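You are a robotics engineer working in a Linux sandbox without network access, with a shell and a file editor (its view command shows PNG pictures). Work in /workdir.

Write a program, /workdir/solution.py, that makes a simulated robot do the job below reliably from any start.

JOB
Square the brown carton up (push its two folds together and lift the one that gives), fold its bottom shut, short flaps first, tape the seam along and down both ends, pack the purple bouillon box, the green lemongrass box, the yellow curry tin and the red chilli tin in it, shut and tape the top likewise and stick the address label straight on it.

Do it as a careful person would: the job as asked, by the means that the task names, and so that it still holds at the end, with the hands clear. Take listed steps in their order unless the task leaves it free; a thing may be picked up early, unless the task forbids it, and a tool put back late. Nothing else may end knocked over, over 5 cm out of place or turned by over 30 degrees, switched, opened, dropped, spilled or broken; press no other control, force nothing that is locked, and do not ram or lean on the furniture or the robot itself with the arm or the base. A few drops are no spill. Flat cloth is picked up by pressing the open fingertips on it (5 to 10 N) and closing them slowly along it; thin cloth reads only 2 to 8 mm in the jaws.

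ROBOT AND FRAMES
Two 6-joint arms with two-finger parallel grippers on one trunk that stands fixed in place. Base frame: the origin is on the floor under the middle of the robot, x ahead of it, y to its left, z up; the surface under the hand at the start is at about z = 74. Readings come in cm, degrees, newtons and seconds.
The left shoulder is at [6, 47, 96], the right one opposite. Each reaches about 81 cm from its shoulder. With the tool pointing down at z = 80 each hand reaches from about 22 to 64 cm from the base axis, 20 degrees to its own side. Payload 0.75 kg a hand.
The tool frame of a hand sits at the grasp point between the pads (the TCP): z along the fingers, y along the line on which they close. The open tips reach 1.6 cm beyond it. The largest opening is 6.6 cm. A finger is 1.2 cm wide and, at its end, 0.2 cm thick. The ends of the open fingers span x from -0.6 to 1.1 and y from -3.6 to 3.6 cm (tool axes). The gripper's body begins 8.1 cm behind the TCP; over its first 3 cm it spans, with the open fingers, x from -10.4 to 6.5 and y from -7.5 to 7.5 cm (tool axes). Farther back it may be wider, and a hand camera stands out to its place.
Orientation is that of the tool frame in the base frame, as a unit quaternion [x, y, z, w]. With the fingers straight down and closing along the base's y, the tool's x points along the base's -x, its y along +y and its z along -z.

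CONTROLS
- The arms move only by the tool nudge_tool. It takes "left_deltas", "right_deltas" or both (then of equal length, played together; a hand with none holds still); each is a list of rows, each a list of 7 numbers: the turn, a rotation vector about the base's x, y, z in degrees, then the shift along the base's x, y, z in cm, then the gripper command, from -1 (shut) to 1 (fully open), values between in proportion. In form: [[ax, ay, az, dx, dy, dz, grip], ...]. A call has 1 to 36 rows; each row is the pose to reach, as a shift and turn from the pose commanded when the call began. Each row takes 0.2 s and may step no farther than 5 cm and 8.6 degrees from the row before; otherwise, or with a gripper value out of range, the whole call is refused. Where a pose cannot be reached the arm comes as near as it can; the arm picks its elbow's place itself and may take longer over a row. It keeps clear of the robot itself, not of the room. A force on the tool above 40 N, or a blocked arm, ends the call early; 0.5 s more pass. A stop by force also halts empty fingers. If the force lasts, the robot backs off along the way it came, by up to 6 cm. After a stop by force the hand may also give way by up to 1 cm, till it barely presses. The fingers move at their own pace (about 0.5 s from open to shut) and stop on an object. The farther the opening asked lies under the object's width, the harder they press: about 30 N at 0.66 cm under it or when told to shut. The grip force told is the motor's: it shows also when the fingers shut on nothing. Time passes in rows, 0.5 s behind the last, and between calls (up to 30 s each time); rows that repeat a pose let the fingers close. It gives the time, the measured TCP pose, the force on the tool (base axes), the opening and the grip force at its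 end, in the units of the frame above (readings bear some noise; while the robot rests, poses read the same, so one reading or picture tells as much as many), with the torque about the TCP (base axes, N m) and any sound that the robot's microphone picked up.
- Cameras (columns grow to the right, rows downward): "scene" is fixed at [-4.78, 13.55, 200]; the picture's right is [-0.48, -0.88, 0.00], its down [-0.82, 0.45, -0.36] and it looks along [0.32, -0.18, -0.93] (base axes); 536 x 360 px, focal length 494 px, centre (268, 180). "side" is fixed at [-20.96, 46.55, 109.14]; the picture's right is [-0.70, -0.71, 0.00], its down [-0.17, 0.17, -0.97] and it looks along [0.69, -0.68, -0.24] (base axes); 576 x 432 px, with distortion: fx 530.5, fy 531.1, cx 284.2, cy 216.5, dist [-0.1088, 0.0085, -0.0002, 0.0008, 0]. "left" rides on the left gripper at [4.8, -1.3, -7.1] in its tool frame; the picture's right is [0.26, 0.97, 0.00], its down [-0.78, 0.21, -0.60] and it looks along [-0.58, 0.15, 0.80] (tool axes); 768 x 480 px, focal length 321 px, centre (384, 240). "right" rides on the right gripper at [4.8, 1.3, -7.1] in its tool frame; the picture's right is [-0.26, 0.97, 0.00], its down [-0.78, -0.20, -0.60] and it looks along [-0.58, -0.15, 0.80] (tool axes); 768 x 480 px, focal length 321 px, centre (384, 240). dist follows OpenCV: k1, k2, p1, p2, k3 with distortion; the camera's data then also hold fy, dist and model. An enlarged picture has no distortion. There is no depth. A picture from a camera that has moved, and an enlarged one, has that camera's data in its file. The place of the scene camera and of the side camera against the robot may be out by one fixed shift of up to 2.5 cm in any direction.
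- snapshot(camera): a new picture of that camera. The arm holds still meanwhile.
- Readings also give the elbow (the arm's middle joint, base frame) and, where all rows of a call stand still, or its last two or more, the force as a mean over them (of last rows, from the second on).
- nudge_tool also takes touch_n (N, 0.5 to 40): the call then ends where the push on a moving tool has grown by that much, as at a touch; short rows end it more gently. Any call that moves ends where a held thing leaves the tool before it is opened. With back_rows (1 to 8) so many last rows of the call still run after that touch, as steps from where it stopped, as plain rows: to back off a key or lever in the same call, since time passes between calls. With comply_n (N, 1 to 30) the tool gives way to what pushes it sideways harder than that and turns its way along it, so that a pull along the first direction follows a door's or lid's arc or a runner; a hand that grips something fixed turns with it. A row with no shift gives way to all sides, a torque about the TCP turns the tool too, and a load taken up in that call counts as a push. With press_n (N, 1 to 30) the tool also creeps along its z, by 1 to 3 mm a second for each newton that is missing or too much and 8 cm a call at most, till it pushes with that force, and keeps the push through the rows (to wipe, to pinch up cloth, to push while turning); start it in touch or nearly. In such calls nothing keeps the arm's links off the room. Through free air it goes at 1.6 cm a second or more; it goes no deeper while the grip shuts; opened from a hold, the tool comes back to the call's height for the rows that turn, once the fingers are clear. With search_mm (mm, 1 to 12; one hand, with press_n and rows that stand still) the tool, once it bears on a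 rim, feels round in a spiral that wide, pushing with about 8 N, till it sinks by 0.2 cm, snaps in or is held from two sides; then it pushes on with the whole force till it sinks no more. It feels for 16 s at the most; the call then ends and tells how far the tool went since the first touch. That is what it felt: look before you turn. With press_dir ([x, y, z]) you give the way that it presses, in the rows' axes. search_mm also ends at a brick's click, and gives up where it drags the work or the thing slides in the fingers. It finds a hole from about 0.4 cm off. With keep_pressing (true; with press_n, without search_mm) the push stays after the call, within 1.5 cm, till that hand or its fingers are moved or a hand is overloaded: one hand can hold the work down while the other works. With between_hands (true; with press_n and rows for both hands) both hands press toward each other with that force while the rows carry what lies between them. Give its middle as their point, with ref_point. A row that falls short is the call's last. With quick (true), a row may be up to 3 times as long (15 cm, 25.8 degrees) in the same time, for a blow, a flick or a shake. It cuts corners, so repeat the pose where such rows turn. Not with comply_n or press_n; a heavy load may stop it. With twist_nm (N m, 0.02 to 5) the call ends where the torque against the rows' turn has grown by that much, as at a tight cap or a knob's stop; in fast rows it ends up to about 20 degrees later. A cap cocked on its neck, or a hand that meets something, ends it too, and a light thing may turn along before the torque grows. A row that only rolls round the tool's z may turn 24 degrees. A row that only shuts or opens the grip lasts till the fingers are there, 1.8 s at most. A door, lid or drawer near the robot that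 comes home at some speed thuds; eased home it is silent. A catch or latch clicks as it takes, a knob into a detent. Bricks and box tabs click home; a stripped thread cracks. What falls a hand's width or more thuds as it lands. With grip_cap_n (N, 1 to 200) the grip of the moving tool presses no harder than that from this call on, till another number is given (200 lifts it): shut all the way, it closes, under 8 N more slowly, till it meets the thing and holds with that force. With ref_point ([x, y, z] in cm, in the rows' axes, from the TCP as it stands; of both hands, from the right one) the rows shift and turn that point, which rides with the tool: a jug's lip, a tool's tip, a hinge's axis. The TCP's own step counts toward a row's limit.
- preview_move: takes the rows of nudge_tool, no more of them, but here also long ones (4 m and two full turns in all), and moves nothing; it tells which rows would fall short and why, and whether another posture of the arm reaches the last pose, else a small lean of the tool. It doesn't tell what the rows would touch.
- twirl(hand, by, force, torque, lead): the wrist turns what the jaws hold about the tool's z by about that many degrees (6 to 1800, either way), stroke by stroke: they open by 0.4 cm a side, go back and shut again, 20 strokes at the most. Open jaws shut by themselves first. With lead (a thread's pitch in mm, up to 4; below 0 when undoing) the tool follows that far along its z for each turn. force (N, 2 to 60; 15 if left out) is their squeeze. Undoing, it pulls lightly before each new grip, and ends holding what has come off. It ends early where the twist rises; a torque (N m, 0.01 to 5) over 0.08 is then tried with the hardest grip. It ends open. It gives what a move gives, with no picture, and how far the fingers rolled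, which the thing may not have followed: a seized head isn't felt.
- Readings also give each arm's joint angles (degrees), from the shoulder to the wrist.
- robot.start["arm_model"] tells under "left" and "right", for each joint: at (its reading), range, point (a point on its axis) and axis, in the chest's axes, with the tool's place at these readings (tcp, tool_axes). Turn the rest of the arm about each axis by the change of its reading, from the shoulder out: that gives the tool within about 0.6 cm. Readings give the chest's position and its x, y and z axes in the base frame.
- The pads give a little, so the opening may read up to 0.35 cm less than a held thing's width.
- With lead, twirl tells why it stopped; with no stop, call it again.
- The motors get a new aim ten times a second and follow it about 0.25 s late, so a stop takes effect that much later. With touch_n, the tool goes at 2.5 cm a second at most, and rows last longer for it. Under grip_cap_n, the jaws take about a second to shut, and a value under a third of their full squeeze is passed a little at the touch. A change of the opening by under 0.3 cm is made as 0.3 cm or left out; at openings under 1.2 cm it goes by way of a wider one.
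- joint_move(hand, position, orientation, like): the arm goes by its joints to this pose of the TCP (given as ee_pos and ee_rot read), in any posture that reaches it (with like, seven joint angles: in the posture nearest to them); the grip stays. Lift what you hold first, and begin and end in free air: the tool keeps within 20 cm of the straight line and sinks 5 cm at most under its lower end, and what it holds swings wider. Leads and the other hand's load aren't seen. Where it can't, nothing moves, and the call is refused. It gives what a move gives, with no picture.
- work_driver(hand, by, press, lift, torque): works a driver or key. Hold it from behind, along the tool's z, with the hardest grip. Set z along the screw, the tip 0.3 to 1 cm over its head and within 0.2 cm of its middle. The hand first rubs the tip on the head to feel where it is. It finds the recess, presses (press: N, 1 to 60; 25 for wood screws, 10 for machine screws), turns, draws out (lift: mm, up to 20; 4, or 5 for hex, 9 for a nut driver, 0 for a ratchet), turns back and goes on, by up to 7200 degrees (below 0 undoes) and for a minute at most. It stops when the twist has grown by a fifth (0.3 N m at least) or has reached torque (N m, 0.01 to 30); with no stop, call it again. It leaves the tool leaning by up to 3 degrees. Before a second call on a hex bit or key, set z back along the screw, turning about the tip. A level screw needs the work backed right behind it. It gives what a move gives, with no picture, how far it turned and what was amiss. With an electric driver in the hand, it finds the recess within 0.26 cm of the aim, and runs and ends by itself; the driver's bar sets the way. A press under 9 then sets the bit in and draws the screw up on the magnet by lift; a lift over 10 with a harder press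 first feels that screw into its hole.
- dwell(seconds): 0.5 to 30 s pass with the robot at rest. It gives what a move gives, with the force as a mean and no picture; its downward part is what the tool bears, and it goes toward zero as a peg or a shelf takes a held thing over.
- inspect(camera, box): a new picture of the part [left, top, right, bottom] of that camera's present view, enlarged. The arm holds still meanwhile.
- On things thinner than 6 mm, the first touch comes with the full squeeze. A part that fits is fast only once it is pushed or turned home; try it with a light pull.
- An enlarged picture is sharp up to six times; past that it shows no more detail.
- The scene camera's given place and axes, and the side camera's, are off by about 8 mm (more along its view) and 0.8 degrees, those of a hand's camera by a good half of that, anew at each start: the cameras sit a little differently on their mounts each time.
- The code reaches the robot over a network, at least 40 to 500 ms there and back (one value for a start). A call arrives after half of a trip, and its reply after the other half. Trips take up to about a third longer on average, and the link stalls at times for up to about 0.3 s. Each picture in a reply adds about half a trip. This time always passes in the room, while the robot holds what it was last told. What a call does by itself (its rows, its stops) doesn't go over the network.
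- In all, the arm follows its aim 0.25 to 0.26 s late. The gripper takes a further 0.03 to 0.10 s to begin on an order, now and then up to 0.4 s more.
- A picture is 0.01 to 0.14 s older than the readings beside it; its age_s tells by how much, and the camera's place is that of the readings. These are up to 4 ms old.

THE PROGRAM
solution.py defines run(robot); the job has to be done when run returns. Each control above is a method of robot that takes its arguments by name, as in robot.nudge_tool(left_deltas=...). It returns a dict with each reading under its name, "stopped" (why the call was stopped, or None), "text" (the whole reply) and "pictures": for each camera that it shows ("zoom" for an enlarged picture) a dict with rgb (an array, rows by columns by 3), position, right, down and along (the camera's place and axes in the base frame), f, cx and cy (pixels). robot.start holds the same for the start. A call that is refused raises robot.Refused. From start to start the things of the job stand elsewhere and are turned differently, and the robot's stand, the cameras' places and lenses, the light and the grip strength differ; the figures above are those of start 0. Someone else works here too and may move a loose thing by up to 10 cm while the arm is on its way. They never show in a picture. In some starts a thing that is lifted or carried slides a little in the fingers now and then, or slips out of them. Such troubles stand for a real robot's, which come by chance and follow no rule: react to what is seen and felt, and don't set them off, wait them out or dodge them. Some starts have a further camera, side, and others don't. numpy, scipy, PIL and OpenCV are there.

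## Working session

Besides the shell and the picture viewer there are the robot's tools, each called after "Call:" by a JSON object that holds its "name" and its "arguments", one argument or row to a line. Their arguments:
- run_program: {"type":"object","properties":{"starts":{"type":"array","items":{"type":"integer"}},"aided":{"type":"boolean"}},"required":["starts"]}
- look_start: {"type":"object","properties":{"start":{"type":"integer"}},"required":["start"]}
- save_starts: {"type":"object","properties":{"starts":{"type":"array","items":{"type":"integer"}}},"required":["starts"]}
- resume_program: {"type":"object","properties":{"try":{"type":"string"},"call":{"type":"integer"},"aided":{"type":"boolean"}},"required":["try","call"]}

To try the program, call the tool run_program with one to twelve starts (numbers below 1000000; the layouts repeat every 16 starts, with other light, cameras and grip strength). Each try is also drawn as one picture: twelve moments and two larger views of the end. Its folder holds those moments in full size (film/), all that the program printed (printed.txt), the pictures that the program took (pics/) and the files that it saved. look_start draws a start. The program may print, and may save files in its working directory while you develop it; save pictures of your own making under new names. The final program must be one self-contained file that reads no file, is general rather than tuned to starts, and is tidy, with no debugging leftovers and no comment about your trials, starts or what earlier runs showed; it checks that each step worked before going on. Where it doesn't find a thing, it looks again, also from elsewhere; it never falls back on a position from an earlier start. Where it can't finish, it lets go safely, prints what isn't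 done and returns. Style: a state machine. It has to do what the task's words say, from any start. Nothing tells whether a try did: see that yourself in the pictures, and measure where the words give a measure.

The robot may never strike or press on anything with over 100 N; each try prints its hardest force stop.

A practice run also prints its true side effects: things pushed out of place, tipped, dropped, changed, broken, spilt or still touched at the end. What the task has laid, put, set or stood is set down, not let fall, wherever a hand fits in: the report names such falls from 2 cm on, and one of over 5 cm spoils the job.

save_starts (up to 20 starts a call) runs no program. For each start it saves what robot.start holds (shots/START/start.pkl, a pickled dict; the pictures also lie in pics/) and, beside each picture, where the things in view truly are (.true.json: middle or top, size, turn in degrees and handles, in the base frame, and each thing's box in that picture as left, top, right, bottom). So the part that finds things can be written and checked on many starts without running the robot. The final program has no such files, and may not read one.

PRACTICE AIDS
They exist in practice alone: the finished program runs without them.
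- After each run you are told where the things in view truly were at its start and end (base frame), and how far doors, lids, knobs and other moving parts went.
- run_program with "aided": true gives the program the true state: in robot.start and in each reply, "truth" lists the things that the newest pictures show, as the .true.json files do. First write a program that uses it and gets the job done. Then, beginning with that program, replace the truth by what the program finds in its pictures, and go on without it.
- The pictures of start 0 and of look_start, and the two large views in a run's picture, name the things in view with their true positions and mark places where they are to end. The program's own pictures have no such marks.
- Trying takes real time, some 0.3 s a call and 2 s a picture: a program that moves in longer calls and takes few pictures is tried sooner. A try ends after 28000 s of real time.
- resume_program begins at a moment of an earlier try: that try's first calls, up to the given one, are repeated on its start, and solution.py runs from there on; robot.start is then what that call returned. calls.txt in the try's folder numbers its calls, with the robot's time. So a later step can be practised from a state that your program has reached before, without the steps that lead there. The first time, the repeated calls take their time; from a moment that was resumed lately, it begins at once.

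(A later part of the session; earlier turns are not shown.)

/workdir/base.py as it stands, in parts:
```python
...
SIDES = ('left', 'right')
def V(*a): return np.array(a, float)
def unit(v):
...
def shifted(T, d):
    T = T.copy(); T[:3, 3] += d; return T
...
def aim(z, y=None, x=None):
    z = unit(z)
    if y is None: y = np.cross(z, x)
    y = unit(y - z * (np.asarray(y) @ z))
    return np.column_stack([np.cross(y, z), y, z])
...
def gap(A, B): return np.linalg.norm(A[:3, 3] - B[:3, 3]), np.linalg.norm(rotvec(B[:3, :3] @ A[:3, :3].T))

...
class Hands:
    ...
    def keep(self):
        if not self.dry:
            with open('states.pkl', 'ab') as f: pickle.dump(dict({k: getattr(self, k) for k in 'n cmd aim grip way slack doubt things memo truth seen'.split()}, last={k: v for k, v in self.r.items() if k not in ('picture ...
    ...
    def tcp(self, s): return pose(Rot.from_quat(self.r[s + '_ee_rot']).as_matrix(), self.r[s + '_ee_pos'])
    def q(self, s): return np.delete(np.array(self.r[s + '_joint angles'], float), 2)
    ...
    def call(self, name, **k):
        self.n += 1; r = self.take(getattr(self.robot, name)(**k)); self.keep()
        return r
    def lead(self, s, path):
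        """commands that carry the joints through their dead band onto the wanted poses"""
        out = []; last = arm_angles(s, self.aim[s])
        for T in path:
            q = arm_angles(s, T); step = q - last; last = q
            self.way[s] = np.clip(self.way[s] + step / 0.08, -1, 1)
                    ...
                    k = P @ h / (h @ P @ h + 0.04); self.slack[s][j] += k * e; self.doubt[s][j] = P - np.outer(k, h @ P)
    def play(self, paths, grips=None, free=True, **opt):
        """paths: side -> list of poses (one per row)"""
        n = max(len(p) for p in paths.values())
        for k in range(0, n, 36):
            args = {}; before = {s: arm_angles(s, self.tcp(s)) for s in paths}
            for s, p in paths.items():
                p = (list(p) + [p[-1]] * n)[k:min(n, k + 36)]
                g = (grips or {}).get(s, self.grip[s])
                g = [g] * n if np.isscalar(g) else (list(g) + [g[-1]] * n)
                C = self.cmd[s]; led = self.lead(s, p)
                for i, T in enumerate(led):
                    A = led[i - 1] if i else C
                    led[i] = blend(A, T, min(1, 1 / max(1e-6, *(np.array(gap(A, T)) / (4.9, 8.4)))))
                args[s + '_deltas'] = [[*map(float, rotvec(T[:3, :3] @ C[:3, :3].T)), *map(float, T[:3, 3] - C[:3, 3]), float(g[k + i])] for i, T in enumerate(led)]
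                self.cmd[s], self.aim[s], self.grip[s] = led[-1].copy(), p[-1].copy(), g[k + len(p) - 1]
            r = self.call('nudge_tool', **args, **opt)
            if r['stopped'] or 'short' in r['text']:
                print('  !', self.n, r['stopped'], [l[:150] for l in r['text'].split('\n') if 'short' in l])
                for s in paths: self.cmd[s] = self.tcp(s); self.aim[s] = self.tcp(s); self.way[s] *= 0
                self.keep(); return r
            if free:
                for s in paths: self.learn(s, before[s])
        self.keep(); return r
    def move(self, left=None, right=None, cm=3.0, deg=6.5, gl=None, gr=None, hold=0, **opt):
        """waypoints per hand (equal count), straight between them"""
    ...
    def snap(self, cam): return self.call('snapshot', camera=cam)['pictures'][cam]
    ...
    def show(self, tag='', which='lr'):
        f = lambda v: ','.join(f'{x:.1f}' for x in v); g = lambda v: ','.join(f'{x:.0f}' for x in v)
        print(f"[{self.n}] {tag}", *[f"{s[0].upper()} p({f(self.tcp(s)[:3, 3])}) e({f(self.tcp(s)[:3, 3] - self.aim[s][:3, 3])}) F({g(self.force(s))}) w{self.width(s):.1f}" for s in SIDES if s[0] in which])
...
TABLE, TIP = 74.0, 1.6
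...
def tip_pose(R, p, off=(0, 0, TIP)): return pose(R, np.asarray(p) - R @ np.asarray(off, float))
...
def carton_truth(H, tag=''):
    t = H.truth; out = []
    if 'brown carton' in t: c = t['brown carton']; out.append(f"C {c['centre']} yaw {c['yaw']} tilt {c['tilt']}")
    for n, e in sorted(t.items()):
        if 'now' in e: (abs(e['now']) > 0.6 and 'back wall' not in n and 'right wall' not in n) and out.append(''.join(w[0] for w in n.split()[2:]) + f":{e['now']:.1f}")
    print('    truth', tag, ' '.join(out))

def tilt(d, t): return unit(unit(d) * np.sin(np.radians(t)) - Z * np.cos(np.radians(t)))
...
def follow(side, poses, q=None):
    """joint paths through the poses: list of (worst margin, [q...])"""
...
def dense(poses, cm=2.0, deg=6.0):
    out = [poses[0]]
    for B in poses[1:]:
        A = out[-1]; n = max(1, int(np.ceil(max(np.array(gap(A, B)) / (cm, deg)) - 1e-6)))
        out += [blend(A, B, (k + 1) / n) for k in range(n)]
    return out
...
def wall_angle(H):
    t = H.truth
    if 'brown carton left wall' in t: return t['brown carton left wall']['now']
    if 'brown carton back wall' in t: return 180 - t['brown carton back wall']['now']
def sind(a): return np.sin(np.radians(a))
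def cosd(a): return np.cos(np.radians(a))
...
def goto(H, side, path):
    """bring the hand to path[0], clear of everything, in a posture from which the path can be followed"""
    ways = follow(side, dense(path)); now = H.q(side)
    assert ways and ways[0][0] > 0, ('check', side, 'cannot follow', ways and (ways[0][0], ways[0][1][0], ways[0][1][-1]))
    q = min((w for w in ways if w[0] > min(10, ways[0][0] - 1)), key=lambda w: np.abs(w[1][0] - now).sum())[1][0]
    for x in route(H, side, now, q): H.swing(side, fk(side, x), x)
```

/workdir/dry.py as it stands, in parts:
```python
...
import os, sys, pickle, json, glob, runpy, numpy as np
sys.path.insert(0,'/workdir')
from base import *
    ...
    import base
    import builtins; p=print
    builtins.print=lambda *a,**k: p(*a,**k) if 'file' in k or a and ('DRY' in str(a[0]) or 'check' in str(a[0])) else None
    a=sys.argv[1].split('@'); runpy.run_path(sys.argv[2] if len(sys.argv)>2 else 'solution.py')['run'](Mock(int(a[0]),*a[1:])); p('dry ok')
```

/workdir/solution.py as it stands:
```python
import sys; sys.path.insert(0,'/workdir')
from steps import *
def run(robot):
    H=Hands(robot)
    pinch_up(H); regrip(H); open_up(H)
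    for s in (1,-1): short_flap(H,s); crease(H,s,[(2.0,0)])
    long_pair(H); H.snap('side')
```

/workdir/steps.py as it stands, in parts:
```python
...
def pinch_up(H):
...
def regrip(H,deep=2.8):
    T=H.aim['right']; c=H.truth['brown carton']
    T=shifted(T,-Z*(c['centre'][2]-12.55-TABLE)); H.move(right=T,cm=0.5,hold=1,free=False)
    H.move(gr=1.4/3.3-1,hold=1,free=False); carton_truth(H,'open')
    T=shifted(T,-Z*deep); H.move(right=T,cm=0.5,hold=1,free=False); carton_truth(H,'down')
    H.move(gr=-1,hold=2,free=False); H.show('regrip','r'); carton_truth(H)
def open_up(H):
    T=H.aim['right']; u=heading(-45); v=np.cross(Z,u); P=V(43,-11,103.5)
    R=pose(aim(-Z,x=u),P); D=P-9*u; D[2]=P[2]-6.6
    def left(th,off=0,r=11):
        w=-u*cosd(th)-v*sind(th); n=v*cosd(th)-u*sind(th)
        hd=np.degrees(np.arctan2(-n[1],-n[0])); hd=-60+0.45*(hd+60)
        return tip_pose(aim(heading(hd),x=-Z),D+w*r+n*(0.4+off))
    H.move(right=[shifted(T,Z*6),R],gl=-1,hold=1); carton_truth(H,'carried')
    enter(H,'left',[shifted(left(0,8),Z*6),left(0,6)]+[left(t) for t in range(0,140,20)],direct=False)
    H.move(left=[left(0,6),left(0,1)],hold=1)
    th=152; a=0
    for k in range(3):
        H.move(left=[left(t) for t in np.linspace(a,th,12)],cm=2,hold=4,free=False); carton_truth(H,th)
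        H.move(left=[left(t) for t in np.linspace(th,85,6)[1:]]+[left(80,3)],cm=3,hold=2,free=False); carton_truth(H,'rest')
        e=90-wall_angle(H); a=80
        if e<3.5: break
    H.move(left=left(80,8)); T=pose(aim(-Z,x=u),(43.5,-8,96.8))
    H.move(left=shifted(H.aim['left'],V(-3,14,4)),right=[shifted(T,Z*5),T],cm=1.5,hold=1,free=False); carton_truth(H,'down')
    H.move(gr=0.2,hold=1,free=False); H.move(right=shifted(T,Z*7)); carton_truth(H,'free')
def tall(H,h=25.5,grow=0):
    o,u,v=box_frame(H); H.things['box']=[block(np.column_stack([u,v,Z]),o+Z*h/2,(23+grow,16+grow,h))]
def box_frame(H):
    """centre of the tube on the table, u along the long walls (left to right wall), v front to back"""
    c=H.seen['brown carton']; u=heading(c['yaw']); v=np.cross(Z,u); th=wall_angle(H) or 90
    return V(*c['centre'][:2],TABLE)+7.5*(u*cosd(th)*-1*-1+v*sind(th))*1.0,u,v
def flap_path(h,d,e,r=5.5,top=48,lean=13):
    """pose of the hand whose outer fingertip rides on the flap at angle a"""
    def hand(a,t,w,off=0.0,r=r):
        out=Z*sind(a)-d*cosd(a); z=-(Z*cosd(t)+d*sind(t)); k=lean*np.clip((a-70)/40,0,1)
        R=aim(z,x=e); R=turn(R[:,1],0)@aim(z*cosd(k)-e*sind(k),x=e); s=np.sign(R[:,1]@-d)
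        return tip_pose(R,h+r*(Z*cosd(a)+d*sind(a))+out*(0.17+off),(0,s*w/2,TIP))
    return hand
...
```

Call:
{"name": "run_program", "arguments": {
  "starts": [8,24],
  "aided": true
}}

```text
start 8: the program ran to its end; ended at 164 s after 84 calls; force stops 1, the hardest at 40 N; side effects: none; picture: runs/055_start8/film.png
truly, at the start (base frame, cm): brown carton middle [43.1, -2.4, 74.2], turned -76.0 degrees; purple bouillon box middle [36.5, 14.4, 75.6], turned 177.0 degrees; brown carton inside top [38.8, -3.4, 81.8], turned -76.0 degrees; green lemongrass box middle [39.8, 23.9, 75.7], turned 159.0 degrees; yellow curry tin middle [52.4, 16.5, 75.9], turned -108.0 degrees; red chilli tin middle [52.5, 27.1, 75.8], turned 156.0 degrees; address label middle [62.8, 21.5, 81.5], turned -105.0 degrees; brown carton left bottom flap middle [34.1, -1.0, 74.8], turned to 0.0 degrees (shut 90.0, open 0.0); brown carton front bottom flap middle [34.5, -4.5, 74.2], turned to 0.0 degrees (shut 90.0, open 0.0); brown carton left wall middle [42.3, 1.0, 74.8], turned to 2.0 degrees (shut 90.0, open 0.0); brown carton back bottom flap middle [38.0, -19.0, 75.1], turned to 0.0 degrees (shut 90.0, open 0.0); brown carton back wall middle [46.6, -17.0, 75.1], turned to 178.0 degrees (shut 90.0, open 0.0); brown carton right bottom flap middle [39.2, -22.4, 74.4], turned to -0.0 degrees (shut 90.0, open 0.0); brown carton left top flap middle [50.6, 3.0, 74.8], turned to 0.0 degrees (shut 90.0, open 0.0); brown carton front top flap middle [51.8, -0.3, 74.2], turned to 0.0 degrees (shut 90.0, open 0.0); brown carton right wall middle [47.5, -20.4, 74.4], turned to 2.0 degrees (shut 90.0, open 0.0)
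truly, at the end (base frame, cm): brown carton middle [41.2, -22.3, 86.6], turned -27.0 degrees; purple bouillon box middle [36.5, 14.4, 75.6], turned 177.0 degrees; brown carton inside top [44.7, -15.5, 91.1], turned -27.0 degrees; green lemongrass box middle [39.8, 23.9, 75.7], turned 159.0 degrees; yellow curry tin middle [52.4, 16.5, 75.9], turned -108.0 degrees; red chilli tin middle [52.5, 27.1, 75.8], turned 156.0 degrees; address label middle [62.8, 21.5, 81.5], turned -105.0 degrees; brown carton front bottom flap middle [41.1, -22.5, 95.5], turned to -3.2 degrees (shut 90.0, open 0.0); brown carton left bottom flap middle [37.4, -12.3, 94.8], turned to 24.1 degrees (shut 90.0, open 0.0); brown carton back bottom flap middle [51.1, -10.5, 95.5], turned to -1.5 degrees (shut 90.0, open 0.0); brown carton left wall middle [36.2, -11.3, 86.6], turned to 77.0 degrees (shut 90.0, open 0.0); brown carton back wall middle [51.1, -10.5, 86.6], turned to 103.0 degrees (shut 90.0, open 0.0); brown carton right bottom flap middle [55.2, -20.9, 95.0], turned to 17.2 degrees (shut 90.0, open 0.0); brown carton left top flap middle [36.3, -11.3, 78.2], turned to 1.0 degrees (shut 90.0, open 0.0); brown carton right wall middle [56.1, -21.6, 86.6], turned to 77.0 degrees (shut 90.0, open 0.0); brown carton back top flap middle [51.1, -10.5, 77.8], turned to -0.5 degrees (shut 90.0, open 0.0)
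truly, parts that move: brown carton left bottom flap turns from 90 (shut) to 0 (open) degrees: 0 at the start, -0.4 to 50.6 on the way, 24.1 at the end; brown carton front bottom flap turns from 90 (shut) to 0 (open) degrees: 0 at the start, -6.3 to 0 on the way, -3.2 at the end; brown carton left wall turns from 90 (shut) to 0 (open) degrees: 2 at the start, 2 to 135 on the way, 77 at the end; brown carton back bottom flap turns from 90 (shut) to 0 (open) degrees: 0 at the start, -3.5 to 0.7 on the way, -1.5 at the end; brown carton back wall turns from 90 (shut) to 0 (open) degrees: 178 at the start, 45 to 178 on the way, 103 at the end; brown carton right bottom flap turns from 90 (shut) to 0 (open) degrees: -0 at the start, -2.3 to 46.6 on the way, 17.2 at the end; brown carton left top flap turns from 90 (shut) to 0 (open) degrees: 0 at the start, 0 to 4.4 on the way, 1 at the end; brown carton front top flap turns from 90 (shut) to 0 (open) degrees: 0 at the start, -3.9 to 3.5 on the way, 1.4 at the end
2,0.2,-0.1) F(0,2,-3) w6.6
    truth  C [33.6, -18.8, 86.6] yaw -32.0 tilt 90 btf:1.2 lbf:22.0 lw:83.3 rbf:18.4
[58] 125 R p(32.5,-7.7,91.5) e(-0.6,1.1,1.7) F(-3,1,20) w6.6
    truth  C [31.7, -19.0, 87.0] yaw -47.0 tilt 88 btf:0.8 fbf:-0.9 lbf:35.5 ltf:2.3 lw:84.5 rbf:18.4
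[59] rest R p(33.5,-8.4,102.8) e(0.1,0.2,-0.0) F(-2,-4,-4) w6.6
    truth  C [32.6, -19.9, 86.6] yaw -49.0 tilt 90 fbf:-1.1 lbf:19.6 ltf:1.4 lw:82.8 rbf:18.4
[63] down R p(33.7,-7.7,90.4) e(-0.3,0.7,1.8) F(-4,-2,20) w6.6
    truth  C [31.8, -18.7, 87.2] yaw -51.0 tilt 89 btf:5.3 fbf:-1.5 ftf:-0.7 lbf:41.0 ltf:2.6 lw:84.5 rbf:18.4
[64] 2.0 R p(32.2,-5.5,90.9) e(-0.5,1.5,2.3) F(-7,-3,19) w2.7
    truth  C [31.5, -18.7, 87.2] yaw -51.0 tilt 87 btf:1.5 fbf:-1.5 lbf:34.9 ltf:4.4 lw:88.3 rbf:18.4
    truth rest C [33.3, -20.2, 86.6] yaw -46.0 tilt 90 fbf:-1.5 ftf:1.4 lbf:23.8 ltf:1.0 lw:84.0 rbf:18.4
[76] pinch L p(39.3,-5.0,98.0) e(0.0,0.0,-0.3) F(6,-10,2) w0.2 R p(35.9,-21.6,98.2) e(-0.2,-0.2,-0.1) F(0,1,2) w6.6
    truth  C [34.3, -21.4, 86.7] yaw -45.0 tilt 90 fbf:-1.4 ftf:1.3 lbf:23.9 ltf:1.0 lw:82.8 rbf:18.4
[77] 45 L p(41.8,-3.2,97.9) e(2.5,1.8,-0.3) F(7,-3,-1) w0.2 R p(40.2,-18.0,97.1) e(0.1,-0.5,0.2) F(-11,-12,4) w6.6
    truth  C [37.4, -19.2, 86.6] yaw -41.0 tilt 90 bbf:-1.1 fbf:-2.4 ftf:-1.8 lbf:23.9 ltf:1.0 lw:78.6 rbf:18.4
[78] 96 L p(42.6,-2.5,98.0) e(3.3,2.5,-0.3) F(7,2,0) w0.2 R p(41.3,-17.0,92.9) e(0.0,-0.6,-0.0) F(-3,-5,6) w6.6
    truth  C [38.6, -18.4, 86.6] yaw -39.0 tilt 90 bbf:-1.6 fbf:-3.0 ftf:-3.8 lbf:23.7 ltf:1.0 lw:77.3 rbf:18.3
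    truth opened C [39.6, -18.8, 86.6] yaw -32.0 tilt 90 bbf:-3.2 fbf:-5.2 ftf:1.3 lbf:23.8 ltf:1.0 lw:72.4 rbf:18.1
[81] 45 L p(40.1,-6.2,97.9) e(5.8,3.4,1.4) F(-0,22,11) w6.6 R p(40.5,-20.3,92.6) e(1.1,-2.1,-0.4) F(3,-9,-0) w1.6
    truth  C [40.3, -19.8, 86.6] yaw -29.0 tilt 90 bbf:-3.3 fbf:-5.6 ftf:1.6 lbf:24.2 ltf:1.0 lw:71.7 rbf:17.8
  ! 82 stopped in row 8 (left hand): the force on the tool passed its limit at 40 N (the readings are from after the stop); the commanded pose is now the measured one []
[82] 98 L p(40.6,-6.8,97.7) e(0.0,0.0,0.0) F(-0,2,0) w6.6 R p(40.7,-21.0,92.5) e(1.4,-2.8,-0.4) F(-1,-2,-1) w1.4
    truth  C [40.7, -20.4, 86.6] yaw -29.0 tilt 90 bbf:-3.5 fbf:-6.3 ftf:1.4 lbf:24.7 ltf:1.0 lw:70.8 rbf:17.3
[83] held L p(40.6,-6.8,97.7) e(0.0,0.0,0.0) F(-2,4,-1) w6.6 R p(40.9,-20.7,102.1) e(1.5,-2.5,-0.8) F(1,0,-4) w1.4
    truth  C [41.2, -22.3, 86.6] yaw -27.0 tilt 90 bbf:-1.5 fbf:-3.2 lbf:24.1 ltf:1.0 lw:77.0 rbf:17.2

start 24: the program crashed; ended at 151 s after 72 calls; force stops 0; side effects: none; picture: runs/055_start24/film.png
truly, at the start (base frame, cm): brown carton middle [43.1, -2.4, 74.2], turned -76.0 degrees; purple bouillon box middle [36.5, 14.4, 75.6], turned 177.0 degrees; brown carton inside top [38.8, -3.4, 81.8], turned -76.0 degrees; green lemongrass box middle [39.8, 23.9, 75.7], turned 159.0 degrees; yellow curry tin middle [52.4, 16.5, 75.9], turned -108.0 degrees; red chilli tin middle [52.5, 27.1, 75.8], turned 156.0 degrees; address label middle [62.8, 21.5, 81.5], turned -105.0 degrees; brown carton left bottom flap middle [34.1, -1.0, 74.8], turned to 0.0 degrees (shut 90.0, open 0.0); brown carton front bottom flap middle [34.5, -4.5, 74.2], turned to 0.0 degrees (shut 90.0, open 0.0); brown carton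 back bottom flap middle [38.0, -19.0, 75.1], turned to 0.0 degrees (shut 90.0, open 0.0); brown carton left wall middle [42.3, 1.0, 74.8], turned to 2.0 degrees (shut 90.0, open 0.0); brown carton back wall middle [46.6, -17.0, 75.1], turned to 178.0 degrees (shut 90.0, open 0.0); brown carton right bottom flap middle [39.2, -22.4, 74.4], turned to -0.0 degrees (shut 90.0, open 0.0); brown carton right wall middle [47.5, -20.4, 74.4], turned to 2.0 degrees (shut 90.0, open 0.0); brown carton left top flap middle [50.6, 3.0, 74.8], turned to 0.0 degrees (shut 90.0, open 0.0); brown carton front top flap middle [51.8, -0.3, 74.2], turned to 0.0 degrees (shut 90.0, open 0.0)
truly, at the end (base frame, cm): brown carton middle [37.3, -28.5, 85.2], turned 52.0 degrees; purple bouillon box middle [36.5, 14.4, 75.6], turned 177.0 degrees; brown carton inside top [45.5, -25.3, 86.4], turned 52.0 degrees; green lemongrass box middle [39.8, 23.9, 75.7], turned 159.0 degrees; yellow curry tin middle [52.4, 16.5, 75.9], turned -108.0 degrees; red chilli tin middle [52.5, 27.1, 75.8], turned 156.0 degrees; address label middle [62.8, 21.5, 81.5], turned -105.0 degrees; brown carton left wall middle [41.0, -23.8, 96.3], turned to 80.9 degrees (shut 90.0, open 0.0); brown carton left top flap middle [34.3, -18.6, 95.7], turned to 7.9 degrees (shut 90.0, open 0.0); brown carton left bottom flap middle [47.5, -28.9, 95.0], turned to 18.8 degrees (shut 90.0, open 0.0); brown carton front top flap middle [30.4, -23.0, 85.2], turned to 1.1 degrees (shut 90.0, open 0.0); brown carton front bottom flap middle [44.3, -34.0, 85.2], turned to -0.4 degrees (shut 90.0, open 0.0); brown carton back wall middle [46.8, -16.4, 85.3], turned to 99.1 degrees (shut 90.0, open 0.0); brown carton back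 top flap middle [39.8, -10.9, 85.3], turned to -0.1 degrees (shut 90.0, open 0.0); brown carton back bottom flap middle [53.8, -21.8, 85.3], turned to -1.0 degrees (shut 90.0, open 0.0); brown carton right bottom flap middle [49.6, -26.1, 75.6], turned to 22.2 degrees (shut 90.0, open 0.0)
truly, parts that move: brown carton left bottom flap turns from 90 (shut) to 0 (open) degrees: 0 at the start, -2.2 to 46.8 on the way, 18.8 at the end; brown carton front bottom flap turns from 90 (shut) to 0 (open) degrees: 0 at the start, -2.8 to 0 on the way, -0.4 at the end; brown carton back bottom flap turns from 90 (shut) to 0 (open) degrees: 0 at the start, -4.6 to 2.7 on the way, -1 at the end; brown carton left wall turns from 90 (shut) to 0 (open) degrees: 2 at the start, 2 to 135 on the way, 80.9 at the end; brown carton back wall turns from 90 (shut) to 0 (open) degrees: 178 at the start, 45 to 178 on the way, 99.1 at the end; brown carton right bottom flap turns from 90 (shut) to 0 (open) degrees: -0 at the start, -0.9 to 48.9 on the way, 22.2 at the end; brown carton right wall turns from 90 (shut) to 0 (open) degrees: 2 at the start, 2 to 89.7 on the way, 80.9 at the end; brown carton left top flap turns from 90 (shut) to 0 (open) degrees: 0 at the start, -0.1 to 19.9 on the way, 7.9 at the end
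,19) w6.6
    truth  C [32.5, -18.7, 88.4] yaw -31.0 tilt 90 bbf:-0.9 btf:1.7 ftf:-3.4 lbf:0.8 lw:87.4 rbf:48.9
[46] 2.0 R p(45.2,-16.4,89.2) e(0.3,0.2,0.5) F(-6,-4,2) w2.0
    truth  C [30.3, -20.3, 90.4] yaw -19.0 tilt 88 bbf:-0.9 btf:1.1 lbf:0.8 lw:86.9 rbf:25.6
    truth rest C [29.1, -19.7, 90.4] yaw -18.0 tilt 88 bbf:-0.9 btf:1.1 lbf:0.8 lw:86.6 rbf:23.6
[56] pinch R p(22.1,-8.1,98.3) e(0.3,-0.1,1.1) F(2,2,8) w0.0
    truth  C [20.4, -16.1, 97.7] yaw -14.0 tilt 99 bbf:-1.3 fbf:-2.4 lbf:46.3 ltf:19.9 lw:84.3 rbf:23.3
[57] 48 R p(27.0,-9.9,96.0) e(0.1,-0.4,-0.1) F(-4,-5,1) w0.0
    truth  C [27.7, -19.0, 92.5] yaw -18.0 tilt 98 fbf:-1.5 ftf:1.7 lbf:23.7 ltf:8.1 lw:83.7 rbf:23.3
    truth opened C [28.3, -18.9, 92.7] yaw -18.0 tilt 99 fbf:-1.5 ftf:1.5 lbf:23.8 ltf:8.0 lw:84.5 rbf:23.3
[59] upright R p(29.5,-10.9,95.5) e(-0.0,-0.6,-0.2) F(6,7,2) w6.6
    truth  C [26.0, -17.8, 94.8] yaw -18.0 tilt 99 fbf:-1.4 ftf:1.5 lbf:16.9 lw:84.4 rbf:22.6
[60] 125 R p(31.1,-10.5,92.0) e(1.8,0.1,2.1) F(14,11,22) w6.6
    truth  C [26.7, -20.1, 93.1] yaw -21.0 tilt 98 bbf:2.7 fbf:-1.4 ftf:2.7 lbf:17.8 lw:89.7 rbf:22.7
[61] rest R p(29.3,-10.8,102.4) e(-0.1,-0.5,-0.4) F(2,2,-4) w6.6
    truth  C [24.8, -18.9, 94.3] yaw -20.0 tilt 97 fbf:-1.4 lbf:15.6 ltf:8.0 lw:84.2 rbf:22.6
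[65] down R p(20.2,-8.3,88.6) e(-0.0,-0.2,-0.0) F(-0,0,3) w6.6
    truth  C [37.3, -28.5, 85.2] yaw 52.0 tilt 81 bbf:-1.0 ftf:1.1 lbf:18.8 ltf:7.9 lw:80.9
[66] 2.0 R p(18.6,-7.7,88.5) e(0.0,-0.2,-0.1) F(-0,-6,-1) w2.0
    truth  C [37.3, -28.5, 85.2] yaw 52.0 tilt 81 bbf:-1.0 ftf:1.1 lbf:18.8 ltf:7.9 lw:80.9
    truth rest C [37.3, -28.5, 85.2] yaw 52.0 tilt 81 bbf:-1.0 ftf:1.1 lbf:18.8 ltf:7.9 lw:80.9
Traceback (most recent call last):
  File "solution.py", line 7, in run
    long_pair(H); H.snap('side')
    ~~~~~~~~~^^^
  File "/workdir/steps.py", line 118, in long_pair
    l0=L(0,6.6,off=3.1); goto(H,'left',[shifted(l0,-RL[:,2]*8),l0,L(90,6.6,4.2)])
                         ~~~~^^^^^^^^^^^^^^^^^^^^^^^^^^^^^^^^^^^^^^^^^^^^^^^^^^^^
  File "/workdir/base.py", line 373, in goto
    assert ways and ways[0][0] > 0, ('check', side, 'cannot follow', ways and (ways[0][0], ways[0][1][0], ways[0][1][-1]))
           ^^^^^^^^^^^^^^^^^^^^^^^
AssertionError: ('check', 'left', 'cannot follow', [])
```

```bash
cd /workdir; ls -la --time-style=full-iso runs/055_start*/printed.txt runs/055_start*/solution.py; head -c 3800 runs/055_start8/printed.txt
```

```text
-rw-r--r-- 1 agent agent 5147 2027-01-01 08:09:54.789914549 +0000 runs/055_start24/printed.txt
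-rw-r--r-- 1 agent agent  229 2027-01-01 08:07:11.864463559 +0000 runs/055_start24/solution.py
-rw-r--r-- 1 agent agent 5716 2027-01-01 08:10:16.910040004 +0000 runs/055_start8/printed.txt
-rw-r--r-- 1 agent agent  229 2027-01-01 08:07:11.276240328 +0000 runs/055_start8/solution.py
[6] touch R p(33.3,-18.1,78.0) e(-0.1,0.1,0.4) F(-10,-9,19) w6.5
    truth in C [43.3, -2.2, 74.2] yaw -76.0 tilt 0 lw:2.0
    truth 20 C [44.8, -1.6, 78.3] yaw -76.0 tilt 19 lw:2.0
    truth 50 C [48.9, -0.6, 83.8] yaw -74.0 tilt 50 lw:2.0
[11] pinch R p(45.2,-15.3,94.2) e(-0.2,-0.2,-0.4) F(6,6,-1) w0.2
    truth  C [48.6, -0.7, 83.7] yaw -74.0 tilt 49 bbf:-2.2 lw:2.0
[12] 90 R p(45.0,-15.3,100.5) e(-0.1,-0.1,-0.4) F(-9,-6,-5) w0.2
    truth  C [40.7, -3.1, 87.5] yaw -75.0 tilt 89 lw:3.4
{'name': 'brown carton', 'centre': [40.7, -3.1, 87.5], 'size': [22.0, 10.1, 0.4], 'yaw': -75.0, 'tilt': 89, 'foot_top_z': [82.3, 92.6]}
    truth open C [40.6, -3.1, 86.6] yaw -75.0 tilt 88 lw:3.4
    truth down C [39.9, -3.4, 86.7] yaw -74.0 tilt 85 lw:5.6 rbf:-2.3
[16] regrip R p(45.0,-15.3,97.0) e(-0.2,-0.1,-0.2) F(3,2,4) w0.2
    truth  C [40.3, -3.3, 86.7] yaw -75.0 tilt 87 bbf:-1.3 lw:5.4 rbf:-2.2
    truth carried C [32.9, -3.1, 92.8] yaw -44.0 tilt 87 bbf:-1.4 lw:5.5 rbf:-2.2
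    truth 152 C [46.5, -28.0, 92.3] yaw -43.0 tilt 86 bbf:-2.3 ftf:-1.1 lw:135.0 rbf:-1.5
    truth rest C [33.5, -22.0, 92.0] yaw -44.0 tilt 87 bbf:-1.7 lw:83.6 rbf:-1.4
    truth 152 C [46.4, -27.8, 92.2] yaw -43.0 tilt 85 bbf:-2.6 ftf:-1.0 lw:135.0 rbf:-1.4
    truth rest C [34.1, -22.6, 91.9] yaw -44.0 tilt 87 bbf:-1.8 lw:86.8 rbf:-1.4
    truth down C [34.2, -20.0, 86.8] yaw -44.0 tilt 90 bbf:0.7 lw:86.6 rbf:-1.4
  ! 27 None ['right hand out of reach, approached as far as the arm can: row 3 (row 3: the arm is stretched; short by 0.6 cm and 0.0 degrees)']
    truth free C [34.5, -20.2, 86.6] yaw -44.0 tilt 90 bbf:0.7 lw:86.6 rbf:-1.4
[34] pinch R p(48.9,-21.7,98.4) e(-0.0,-0.1,-0.4) F(10,5,0) w0.2
    truth  C [34.3, -20.9, 86.7] yaw -41.0 tilt 90 bbf:0.7 lw:87.4 rbf:0.7
[35] 48 R p(45.3,-18.1,96.3) e(0.1,-0.1,0.2) F(0,-0,5) w0.2
    truth  C [34.2, -20.7, 86.6] yaw -40.0 tilt 90 btf:1.0 lw:86.7 rbf:46.6
    truth opened C [33.2, -19.8, 86.6] yaw -40.0 tilt 90 btf:1.0 lw:86.1 rbf:37.5
[37] upright R p(43.4,-16.3,95.7) e(0.3,-0.2,0.1) F(-3,-3,0) w6.6
    truth  C [31.7, -18.4, 86.6] yaw -38.0 tilt 90 btf:1.0 lw:85.0 rbf:21.4
[38] 125 R p(43.7,-16.5,91.6) e(0.7,-0.0,1.7) F(0,-0,20) w6.6
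    truth  C [30.7, -17.7, 87.4] yaw -38.0 tilt 90 btf:2.0 lw:83.3 rbf:26.7
[39] rest R p(43.3,-16.1,102.7) e(0.0,-0.0,-0.1) F(-8,-7,-3) w6.5
    truth  C [30.1, -17.0, 86.6] yaw -38.0 tilt 90 btf:1.5 lw:83.1 rbf:20.4
[43] down R p(44.5,-16.5,91.6) e(1.5,-0.3,2.9) F(3,-1,29) w6.6
    truth  C [31.7, -17.7, 87.6] yaw -37.0 tilt 90 btf:5.0 ftf:-3.9 lw:84.8 rbf:28.0
[44] 2.0 R p(46.2,-17.8,92.0) e(1.8,-0.5,3.3) F(-3,-7,26) w2.1
    truth  C [32.2, -18.1, 88.1] yaw -37.0 tilt 90 btf:4.1 ftf:-3.9 lw:89.8 rbf:17.0
    truth rest C [30.5, -17.5, 86.6] yaw -35.0 tilt 90 btf:1.4 ftf:-0.8 lw:88.3 rbf:18.4
[54] pinch R p(26.8,-4.1,98.1) e(0.1,-0.1,-0.4) F(3,4,-0) w0.2
    truth  C [31.0, -17.4, 86.7] yaw -33.0 tilt 90 btf:1.4 ftf:-0.8 lw:88.6 rbf:18.4
[55] 48 R p(31.1,-6.9,96.2) e(-0.0,0.1,0.2) F(-0,-0,5) w0.2
    truth  C [31.3, -17.3, 86.6] yaw -32.0 tilt 90 btf:1.3 lbf:45.5 lw:86.9 rbf:18.4
    truth opened C [32.7, -18.3, 86.6] yaw -32.0 tilt 90 btf:1.2 lbf:32.0 lw:84.7 rbf:18.4
[57] upright R p(33.3,-8.3,95.5) e(-0.2,0.2,-0.1) F(0,2,-3) w6.6
    truth  C [33.6, -18.8, 86.6] yaw -32.0 tilt 90 btf:1.2 lbf:22.0 lw:83.3 rbf:18.4
[58] 125 R p(32.5,-7.7,91.5) e(-0.6,1.1,1.7) F(-3,1,20) w6.6
    truth  C [31.7, -19.0, 87.0] yaw -47.0 tilt 88 btf:0.8 fbf:-0.9 lbf:35.5 ltf:2.3 lw:84.5 rbf:18.4
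[59] rest R p(33.5,-8.4,102.8) e(0.1,0.2,-0.0) F(-2,-4,-4) w6.6
    truth  C [32.6, -19.9, 86.6] yaw -49.0 tilt 90 fbf:-1.1 lbf:19.6 ltf:1.4 lw:82.8 rbf:18.4
[63] down R p(33.7,-7.7,90.4) e(-0.3,0.7,1.8) F(-4,-2,20) w6.6
    truth  C [31.8, -18.7, 87.2] yaw -51.0 tilt 89 btf:5.3 fbf:-1.5 ftf:-0.7 lbf:41.0 lt
```

```bash
cd /workdir; for r in 046 047; do echo == $r; cut -c1-170 runs/${r}_start8/printed.txt | head -24; done; echo; sed -n 1,16p runs/048_start8/printed.txt | cut -c1-130
```

```text
== 046
    truth  C [33.0, -20.1, 86.6] yaw -43.0 tilt 90 bbf:0.9 lbf:1.4 lw:87.7 rbf:-1.4
    truth  C [33.0, -20.1, 86.6] yaw -43.0 tilt 90 bbf:0.9 lbf:1.4 lw:87.7 rbf:-1.4
[6] ready L p(28.9,-6.2,90.4) e(-0.1,-0.0,-0.1) F(-3,8,2) w6.6 R p(49.0,-25.4,97.0) e(-0.2,-0.0,-1.0) F(12,2,-1) w0.0
    truth  C [33.2, -20.3, 86.6] yaw -43.0 tilt 90 bbf:0.9 lbf:1.4 lw:87.7 rbf:-1.4
[7] 45 L p(28.9,-6.3,90.4) e(-0.1,-0.1,-0.1) F(-2,6,2) w6.6 R p(44.3,-20.7,96.9) e(0.1,0.0,0.2) F(10,3,-1) w0.0
    truth  C [36.3, -17.0, 86.6] yaw -16.0 tilt 90 bbf:0.9 lbf:1.4 lw:67.4 rbf:1.1
[8] 90 L p(28.9,-6.3,90.5) e(-0.1,-0.2,-0.1) F(-3,5,2) w6.6 R p(42.7,-19.1,93.3) e(0.2,0.1,0.3) F(8,4,-2) w0.0
    truth  C [37.3, -16.6, 86.6] yaw -12.0 tilt 90 bbf:0.9 lbf:1.4 lw:67.4 rbf:1.1
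[9] 115 L p(28.9,-6.3,90.5) e(-0.1,-0.2,-0.0) F(-2,6,2) w6.6 R p(42.8,-19.2,91.0) e(0.2,0.1,0.4) F(8,4,-1) w0.0
    truth  C [37.4, -16.4, 86.6] yaw -11.0 tilt 90 bbf:0.9 lbf:1.4 lw:67.4 rbf:1.1
[10] 135 L p(28.9,-6.3,90.5) e(-0.1,-0.2,-0.0) F(-2,4,1) w6.6 R p(43.7,-19.5,90.6) e(0.5,0.4,1.7) F(5,2,8) w0.0
    truth  C [37.4, -16.4, 86.6] yaw -11.0 tilt 90 bbf:0.9 fbf:2.0 lbf:1.4 lw:67.4 rbf:1.1
[11] 150 L p(28.9,-6.4,90.5) e(-0.1,-0.2,-0.0) F(-2,5,2) w6.6 R p(45.0,-19.8,91.4) e(1.1,0.7,3.4) F(5,1,22) w0.0
    truth  C [37.4, -16.4, 86.6] yaw -11.0 tilt 90 bbf:0.9 fbf:7.1 lw:67.4 rbf:1.1
[14] rest L p(25.4,-2.9,90.3) e(-0.1,-0.0,-0.2) F(1,-8,-3) w6.6 R p(49.7,-25.9,104.1) e(0.1,-0.1,0.1) F(-11,-1,-3) w0.0
    truth  C [37.5, -16.2, 86.6] yaw -11.0 tilt 90 bbf:0.9 fbf:1.4 ftf:-0.8 lw:67.4 rbf:1.1
    truth  C [37.5, -16.2, 86.6] yaw -11.0 tilt 90 bbf:0.9 fbf:1.4 ftf:-0.8 lw:67.4 rbf:1.1
Traceback (most recent call last):
  File "solution.py", line 5, in run
    fold_short(H,'right'); fold_short(H,'left',peaks=(45,90,115,135))
== 047
[  8.6  39.7  64.   49.8 102.5 -32.4]
[3]  R p(48.4,-24.9,98.1) e(-0.0,-0.0,1.0) F(11,2,-2) w0.0
    truth  C [33.2, -20.3, 86.6] yaw -43.0 tilt 90 bbf:0.9 lbf:1.4 lw:87.7 rbf:-1.4
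[4]  R p(47.8,-24.3,98.2) e(-0.0,-0.0,0.9) F(9,1,-1) w0.0
    truth  C [33.2, -20.3, 86.6] yaw -43.0 tilt 90 bbf:0.9 lbf:1.4 lw:87.7 rbf:-1.2
[5]  R p(47.4,-24.1,98.3) e(0.2,-0.3,1.0) F(13,2,-0) w0.0
    truth  C [33.3, -20.3, 86.6] yaw -42.0 tilt 90 bbf:0.9 lbf:1.4 lw:87.7 rbf:2.5
[7]  R p(46.8,-23.6,98.4) e(0.2,-0.4,1.0) F(12,2,-1) w0.0
    truth  C [34.4, -19.1, 86.7] yaw -31.0 tilt 90 bbf:0.9 lbf:1.4 lw:79.0 rbf:4.9
[8]  R p(46.2,-22.9,98.5) e(0.1,-0.2,1.0) F(11,1,-0) w0.0
    truth  C [35.1, -17.7, 86.6] yaw -22.0 tilt 90 bbf:0.9 lbf:1.4 lw:69.9 rbf:3.5
[10]  R p(45.5,-22.2,98.7) e(0.0,-0.1,1.1) F(10,1,-1) w0.0
    truth  C [35.5, -17.3, 86.6] yaw -19.0 tilt 90 bbf:0.9 lbf:1.4 lw:67.7 rbf:1.1

  check [-0.68 -0.73  0.  ] 28
  check [ 0.68  0.73 -0.  ] -33
[8] pinch R p(47.4,-21.3,98.4) e(0.0,-0.0,-0.6) F(8,5,0) w0.2
    truth  C [32.7, -20.6, 86.7] yaw -40.0 tilt 90 bbf:0.9 lbf:1.4
[9] 48 R p(43.7,-17.7,96.1) e(0.2,-0.1,0.0) F(2,1,7) w0.2
    truth  C [32.7, -20.4, 86.6] yaw -40.0 tilt 90 bbf:0.9 btf:1.8 lbf:1.4 lw:87.9 rbf:47.8
    truth opened C [32.2, -20.0, 86.6] yaw -40.0 tilt 90 bbf:0.7 btf:1.4 lbf:1.4 lw:87.0 rbf:43.3
[11] upright R p(42.3,-16.2,95.8) e(0.8,-0.5,0.2) F(-3,-5,4) w6.6
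    truth  C [32.1, -19.8, 86.6] yaw -40.0 tilt 90 bbf:-0.7 btf:1.7 lbf:1.4 lw:86.0 rbf:48.0
[12] 90 R p(41.2,-15.6,93.4) e(0.3,-0.3,0.3) F(6,4,6) w6.6
    truth  C [32.1, -19.8, 86.6] yaw -40.0 tilt 90 bbf:-1.5 btf:1.3 lbf:1.4 lw:87.4 rbf:86.2
[13] 110 R p(41.2,-15.8,91.4) e(0.3,-0.2,0.3) F(6,4,4) w6.6
    truth  C [32.1, -19.8, 86.6] yaw -40.0 tilt 90 bbf:-1.5 btf:1.3 lbf:1.4 lw:87.4 rbf:113.6
[14] 125 R p(41.3,-15.9,90.0) e(-0.0,0.2,0.1) F(-0,2,6) w6.6
    truth  C [32.1, -19.8, 86.6] yaw -40.0 tilt 90 bbf:-1.5 btf:1.3 ftf:0.8 lw:87.4 rbf:131.3
[15] 140 R p(42.0,-16.6,88.6) e(-0.1,0.2,-0.1) F(-0,1,5) w6.6
```

```bash
cd /workdir
python3 - <<'E'
s=open('base.py').read()
s=s.replace("def V(*a)","""import builtins
def print(*a, **k):
    if os.environ.get('DRY'): return builtins.print(*a, **k)
    with open('log.txt', 'a') as f: builtins.print(*a, file=f)
def V(*a)""",1)
s=s.replace("""                self.keep(); return r
            if free:""","""                self.keep()
                if 'held thing' in str(r['stopped']) and again:
                    i = k + min(range(len(p)), key=lambda i: sum(sum(np.array(gap((list(paths[s]) + [paths[s][-1]] * n)[k + i], self.tcp(s))) / (1, 4)) for s in paths))
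                    rest = lambda v: v if np.isscalar(v) else (list(v) + [v[-1]] * n)[i:n]
                    return self.play({s: rest(paths[s]) for s in paths}, {s: rest(g) for s, g in (grips or {}).items()}, free, again - 1, **opt)
                return r
            if free:""")
s=s.replace("def play(self, paths, grips=None, free=True, **opt):","def play(self, paths, grips=None, free=True, again=2, **opt):")
open('base.py','w').write(s)
s=open('dry.py').read()
s=s.replace("sys.path.insert(0,'/workdir')","sys.path.insert(0,'/workdir'); os.environ['DRY']='1'")
open('dry.py','w').write(s)
s=open('steps.py').read()
s=s.replace("7.5*(u*cosd(th)*-1*-1+v*sind(th))*1.0","7.68*(u*cosd(th)+v*sind(th))")
s=s[:s.index('def flap_path')]+'''def G(w): return min(1,max(-1,w/3.3-1))
def end_axes(H):
    o,u,v=box_frame(H); th=wall_angle(H) or 90; e=u*cosd(th)+v*sind(th); return o,u,e,np.cross(e,Z)
def choose(H,s,options):
    """of several (path, ...) the one that can be followed and is nearest"""
    def worth(op):
        w=follow(s,dense(op[0]))
        return min(w[0][0],12)-np.abs(w[0][1][0]-H.q(s)).sum()/100 if w else -999
    return max(options,key=worth)
def on_flap(h,d,a,r,off=0.0): return h+r*(Z*cosd(a)+d*sind(a))+(Z*sind(a)-d*cosd(a))*(0.35+off)
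def finger(p,d,e,t,lean=0,w=6.6):
    """pose whose inner fingertip is at p, the hand tilted out by t"""
    R=aim(tilt(d,t)*cosd(lean)-e*sind(lean),x=e)
    return tip_pose(R,p,(0,np.sign(R[:,1]@d)*(w/2+0.1),TIP))
def lag(a,most): return most*min(a,25)/25*max(0,cosd(a))*(1+a/150)
def tuck_rows(h,d,e,a0,most,t0=20):
    rows=[]
    for a in list(np.arange(a0,90,7.5))+list(np.arange(90,160,8.4)):
        p=on_flap(h-e*1.5,d,a,np.interp(a,(0,90,157),(5.6,5.6,4.7)),0.1)+d*lag(a,most); t=np.interp(a,(0,80,157),(t0,22,18))
        w=6.6 if a<100 else min(6.6,((p-h)@d+0.3)/cosd(t))
        rows.append((finger(p,d,e,t,np.interp(a,(50,100),(0,12)),w),w,a))
    return rows
def play_rows(H,s,rows,hold=1):
    rows=rows+[rows[-1]]*hold
    return H.play({s:[r[0] for r in rows]},{s:[G(r[1]) for r in rows]},free=False)
def short_pair(H,rim=17.3):
    tall(H); o,u,e0,n=end_axes(H); h=o+u*11+Z*rim; d=-n
    def turnp(e): return lambda a,r=5.3: tip_pose(aim(-(Z*cosd(a)+d*sind(a)),x=e),on_flap(h,d,a,r,-0.17))
    path,P,e=choose(H,'right',[([shifted(turnp(e)(0),Z*4.5+d*0),turnp(e)(0),turnp(e)(50),turnp(e)(20)]+[r[0] for r in tuck_rows(h,d,e,10,0)],turnp(e),e) for e in (e0,-e0)])
    H.move(gl=1,gr=1); goto(H,'right',path)
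    H.move(right=P(0),cm=1.5,hold=1); H.move(gr=-1,hold=1,free=False); H.show('pinch','r'); carton_truth(H)
    H.move(right=[P(a) for a in (17,34,50)],deg=6,hold=2,free=False); carton_truth(H,50)
    H.move(right=[P(35),P(20)],free=False); H.move(gr=1,free=False)
    H.move(right=[shifted(P(10),Z*3.5),finger(on_flap(h-e*1.5,d,0,9,1),d,e,20),finger(on_flap(h-e*1.5,d,10,5.6,1),d,e,20)],hold=1); carton_truth(H,'let go')
    o,u,e0,n=end_axes(H); h=o+u*11+Z*rim; d=-n; e=e0*np.sign(e0@e); hl=o-u*11+Z*rim
    def stop(e,off): return finger(hl-e*1.5+n*(-0.45-off)-Z*1.2,n,e,35)
    path,el=choose(H,'left',[([stop(x,5),stop(x,0),finger(on_flap(hl-x*1.5,n,0,5.6,1.5),n,x,35)]+[r[0] for r in tuck_rows(hl,n,x,0,0,35)],x) for x in (e0,-e0)])
    goto(H,'left',path); H.move(left=[stop(el,2),stop(el,0)],cm=1.5,hold=1); H.show('stop'); carton_truth(H)
    rows=tuck_rows(h,d,e,10,1.0)
    for lo,hi in ((0,50),(50,100),(100,170)): play_rows(H,'right',[r for r in rows if lo<=r[2]<hi]); H.show(hi); carton_truth(H)
    o,u,e0,n=end_axes(H); hl=o-u*11+Z*rim; el=e0*np.sign(e0@el)
    H.move(left=[stop(el,1.5),finger(on_flap(hl-el*1.5,n,0,5.6,1.2),n,el,35)],hold=1)
    rows2=tuck_rows(hl,n,el,0,1.0,35)
    for lo,hi in ((0,50),(50,100),(100,170)): play_rows(H,'left',[r for r in rows2 if lo<=r[2]<hi]); H.show(hi); carton_truth(H)
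    back=lambda rows:[r for r in rows if r[2]>=88][::-1]
    a,b=back(rows2),back(rows); a+=[(shifted(a[-1][0],Z*k),6.6) for k in (2,4,6)]; b+=[(shifted(b[-1][0],Z*k),6.6) for k in (2,4,6)]
    H.play({'left':[r[0] for r in a],'right':[r[0] for r in b]},{'left':[G(r[1]) for r in a],'right':[G(r[1]) for r in b]},free=False); carton_truth(H,'rest')
    H.move(left=shifted(H.aim['left'],Z*4-n*7),right=shifted(H.aim['right'],Z*5+n*3))
def long_pair(H,rim=17.7,psi=45):
    tall(H); o,u,v=box_frame(H); hb=o+v*7.5-u*5+Z*rim; ha=o-v*7.5+u*1.5+Z*rim
    RL=aim(tilt(u,psi),x=-u); sl=np.sign(RL[:,1]@v)
    L=lambda a,w,r=5.3,off=0: tip_pose(RL,on_flap(hb,-v,a,r,off),(0,sl*w/2,TIP))
    R=lambda a,r=5.5,off=0.1: finger(on_flap(ha,v,a,r,off)+v*lag(a,1.6),v,-u,np.interp(a,(50,90),(22,28)))
    goto(H,'right',[R(0,5.5,4),R(0),R(45),R(90)])
    l0=L(0,6.6,off=3.1); goto(H,'left',[shifted(l0,-RL[:,2]*6),l0,L(90,6.6,4.2)])
    H.move(left=l0,right=R(0,5.5,1.5),cm=1.5,hold=1); H.move(gl=-1,hold=1,free=False); H.show('pinch'); carton_truth(H)
    for w in ((0,15,30,45),(60,75,90,96)):
        H.move(right=[R(a,np.interp(a,(50,90),(5.5,5.3))) for a in w],cm=0.8,hold=1,free=False); H.show(w[-1]); carton_truth(H)
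    ws=np.linspace(0.3,6.6,7)[1:]; H.play({'left':[L(0,w) for w in ws]},{'left':list(ws/3.3-1)},free=False); carton_truth(H,'opened')
    for w in ((15,30,45),(60,75,90,98)):
        H.move(left=[shifted(L(a,6.6,np.interp(a,(0,50,90),(5.3,5.0,4.2))),-v*lag(a,1.6)) for a in w],cm=0.8,hold=1,free=False); H.show(w[-1]); carton_truth(H)
    H.move(right=shifted(H.aim['right'],Z*10-v*3),hold=1); H.show('held'); carton_truth(H)
'''
s=s.replace("(43.5,-8,96.8)","(42,-8,96.8)")
open('steps.py','w').write(s)
E
cat > tmp/t.py <<'E'
import sys; sys.path.insert(0,'/workdir')
from steps import *
def run(robot):
    H=Hands(robot); H.take=lambda r:(H.__dict__.update(r=r) if 'left_ee_pos' in r else 0) or r
    H.truth['brown carton'].update(centre=[33,-20,86.6],yaw=-44); H.truth['brown carton left wall']['now']=87; H.seen.update(H.truth)
    short_pair(H); long_pair(H)
E
cat > solution.py <<'E'
import sys; sys.path.insert(0,'/workdir')
from steps import *
def run(robot):
    H=Hands(robot)
    pinch_up(H); regrip(H); open_up(H)
    short_pair(H); long_pair(H); H.snap('side')
E
python3 dry.py 8 tmp/t.py 2>&1 | tail
```

```text
(no output)
```

```bash
cd /workdir; sed -i 's/    import builtins; p=print/    import builtins; p=builtins.print/' dry.py; python3 dry.py 8 tmp/t.py 2>&1 | tail
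```

```text
dry ok
```

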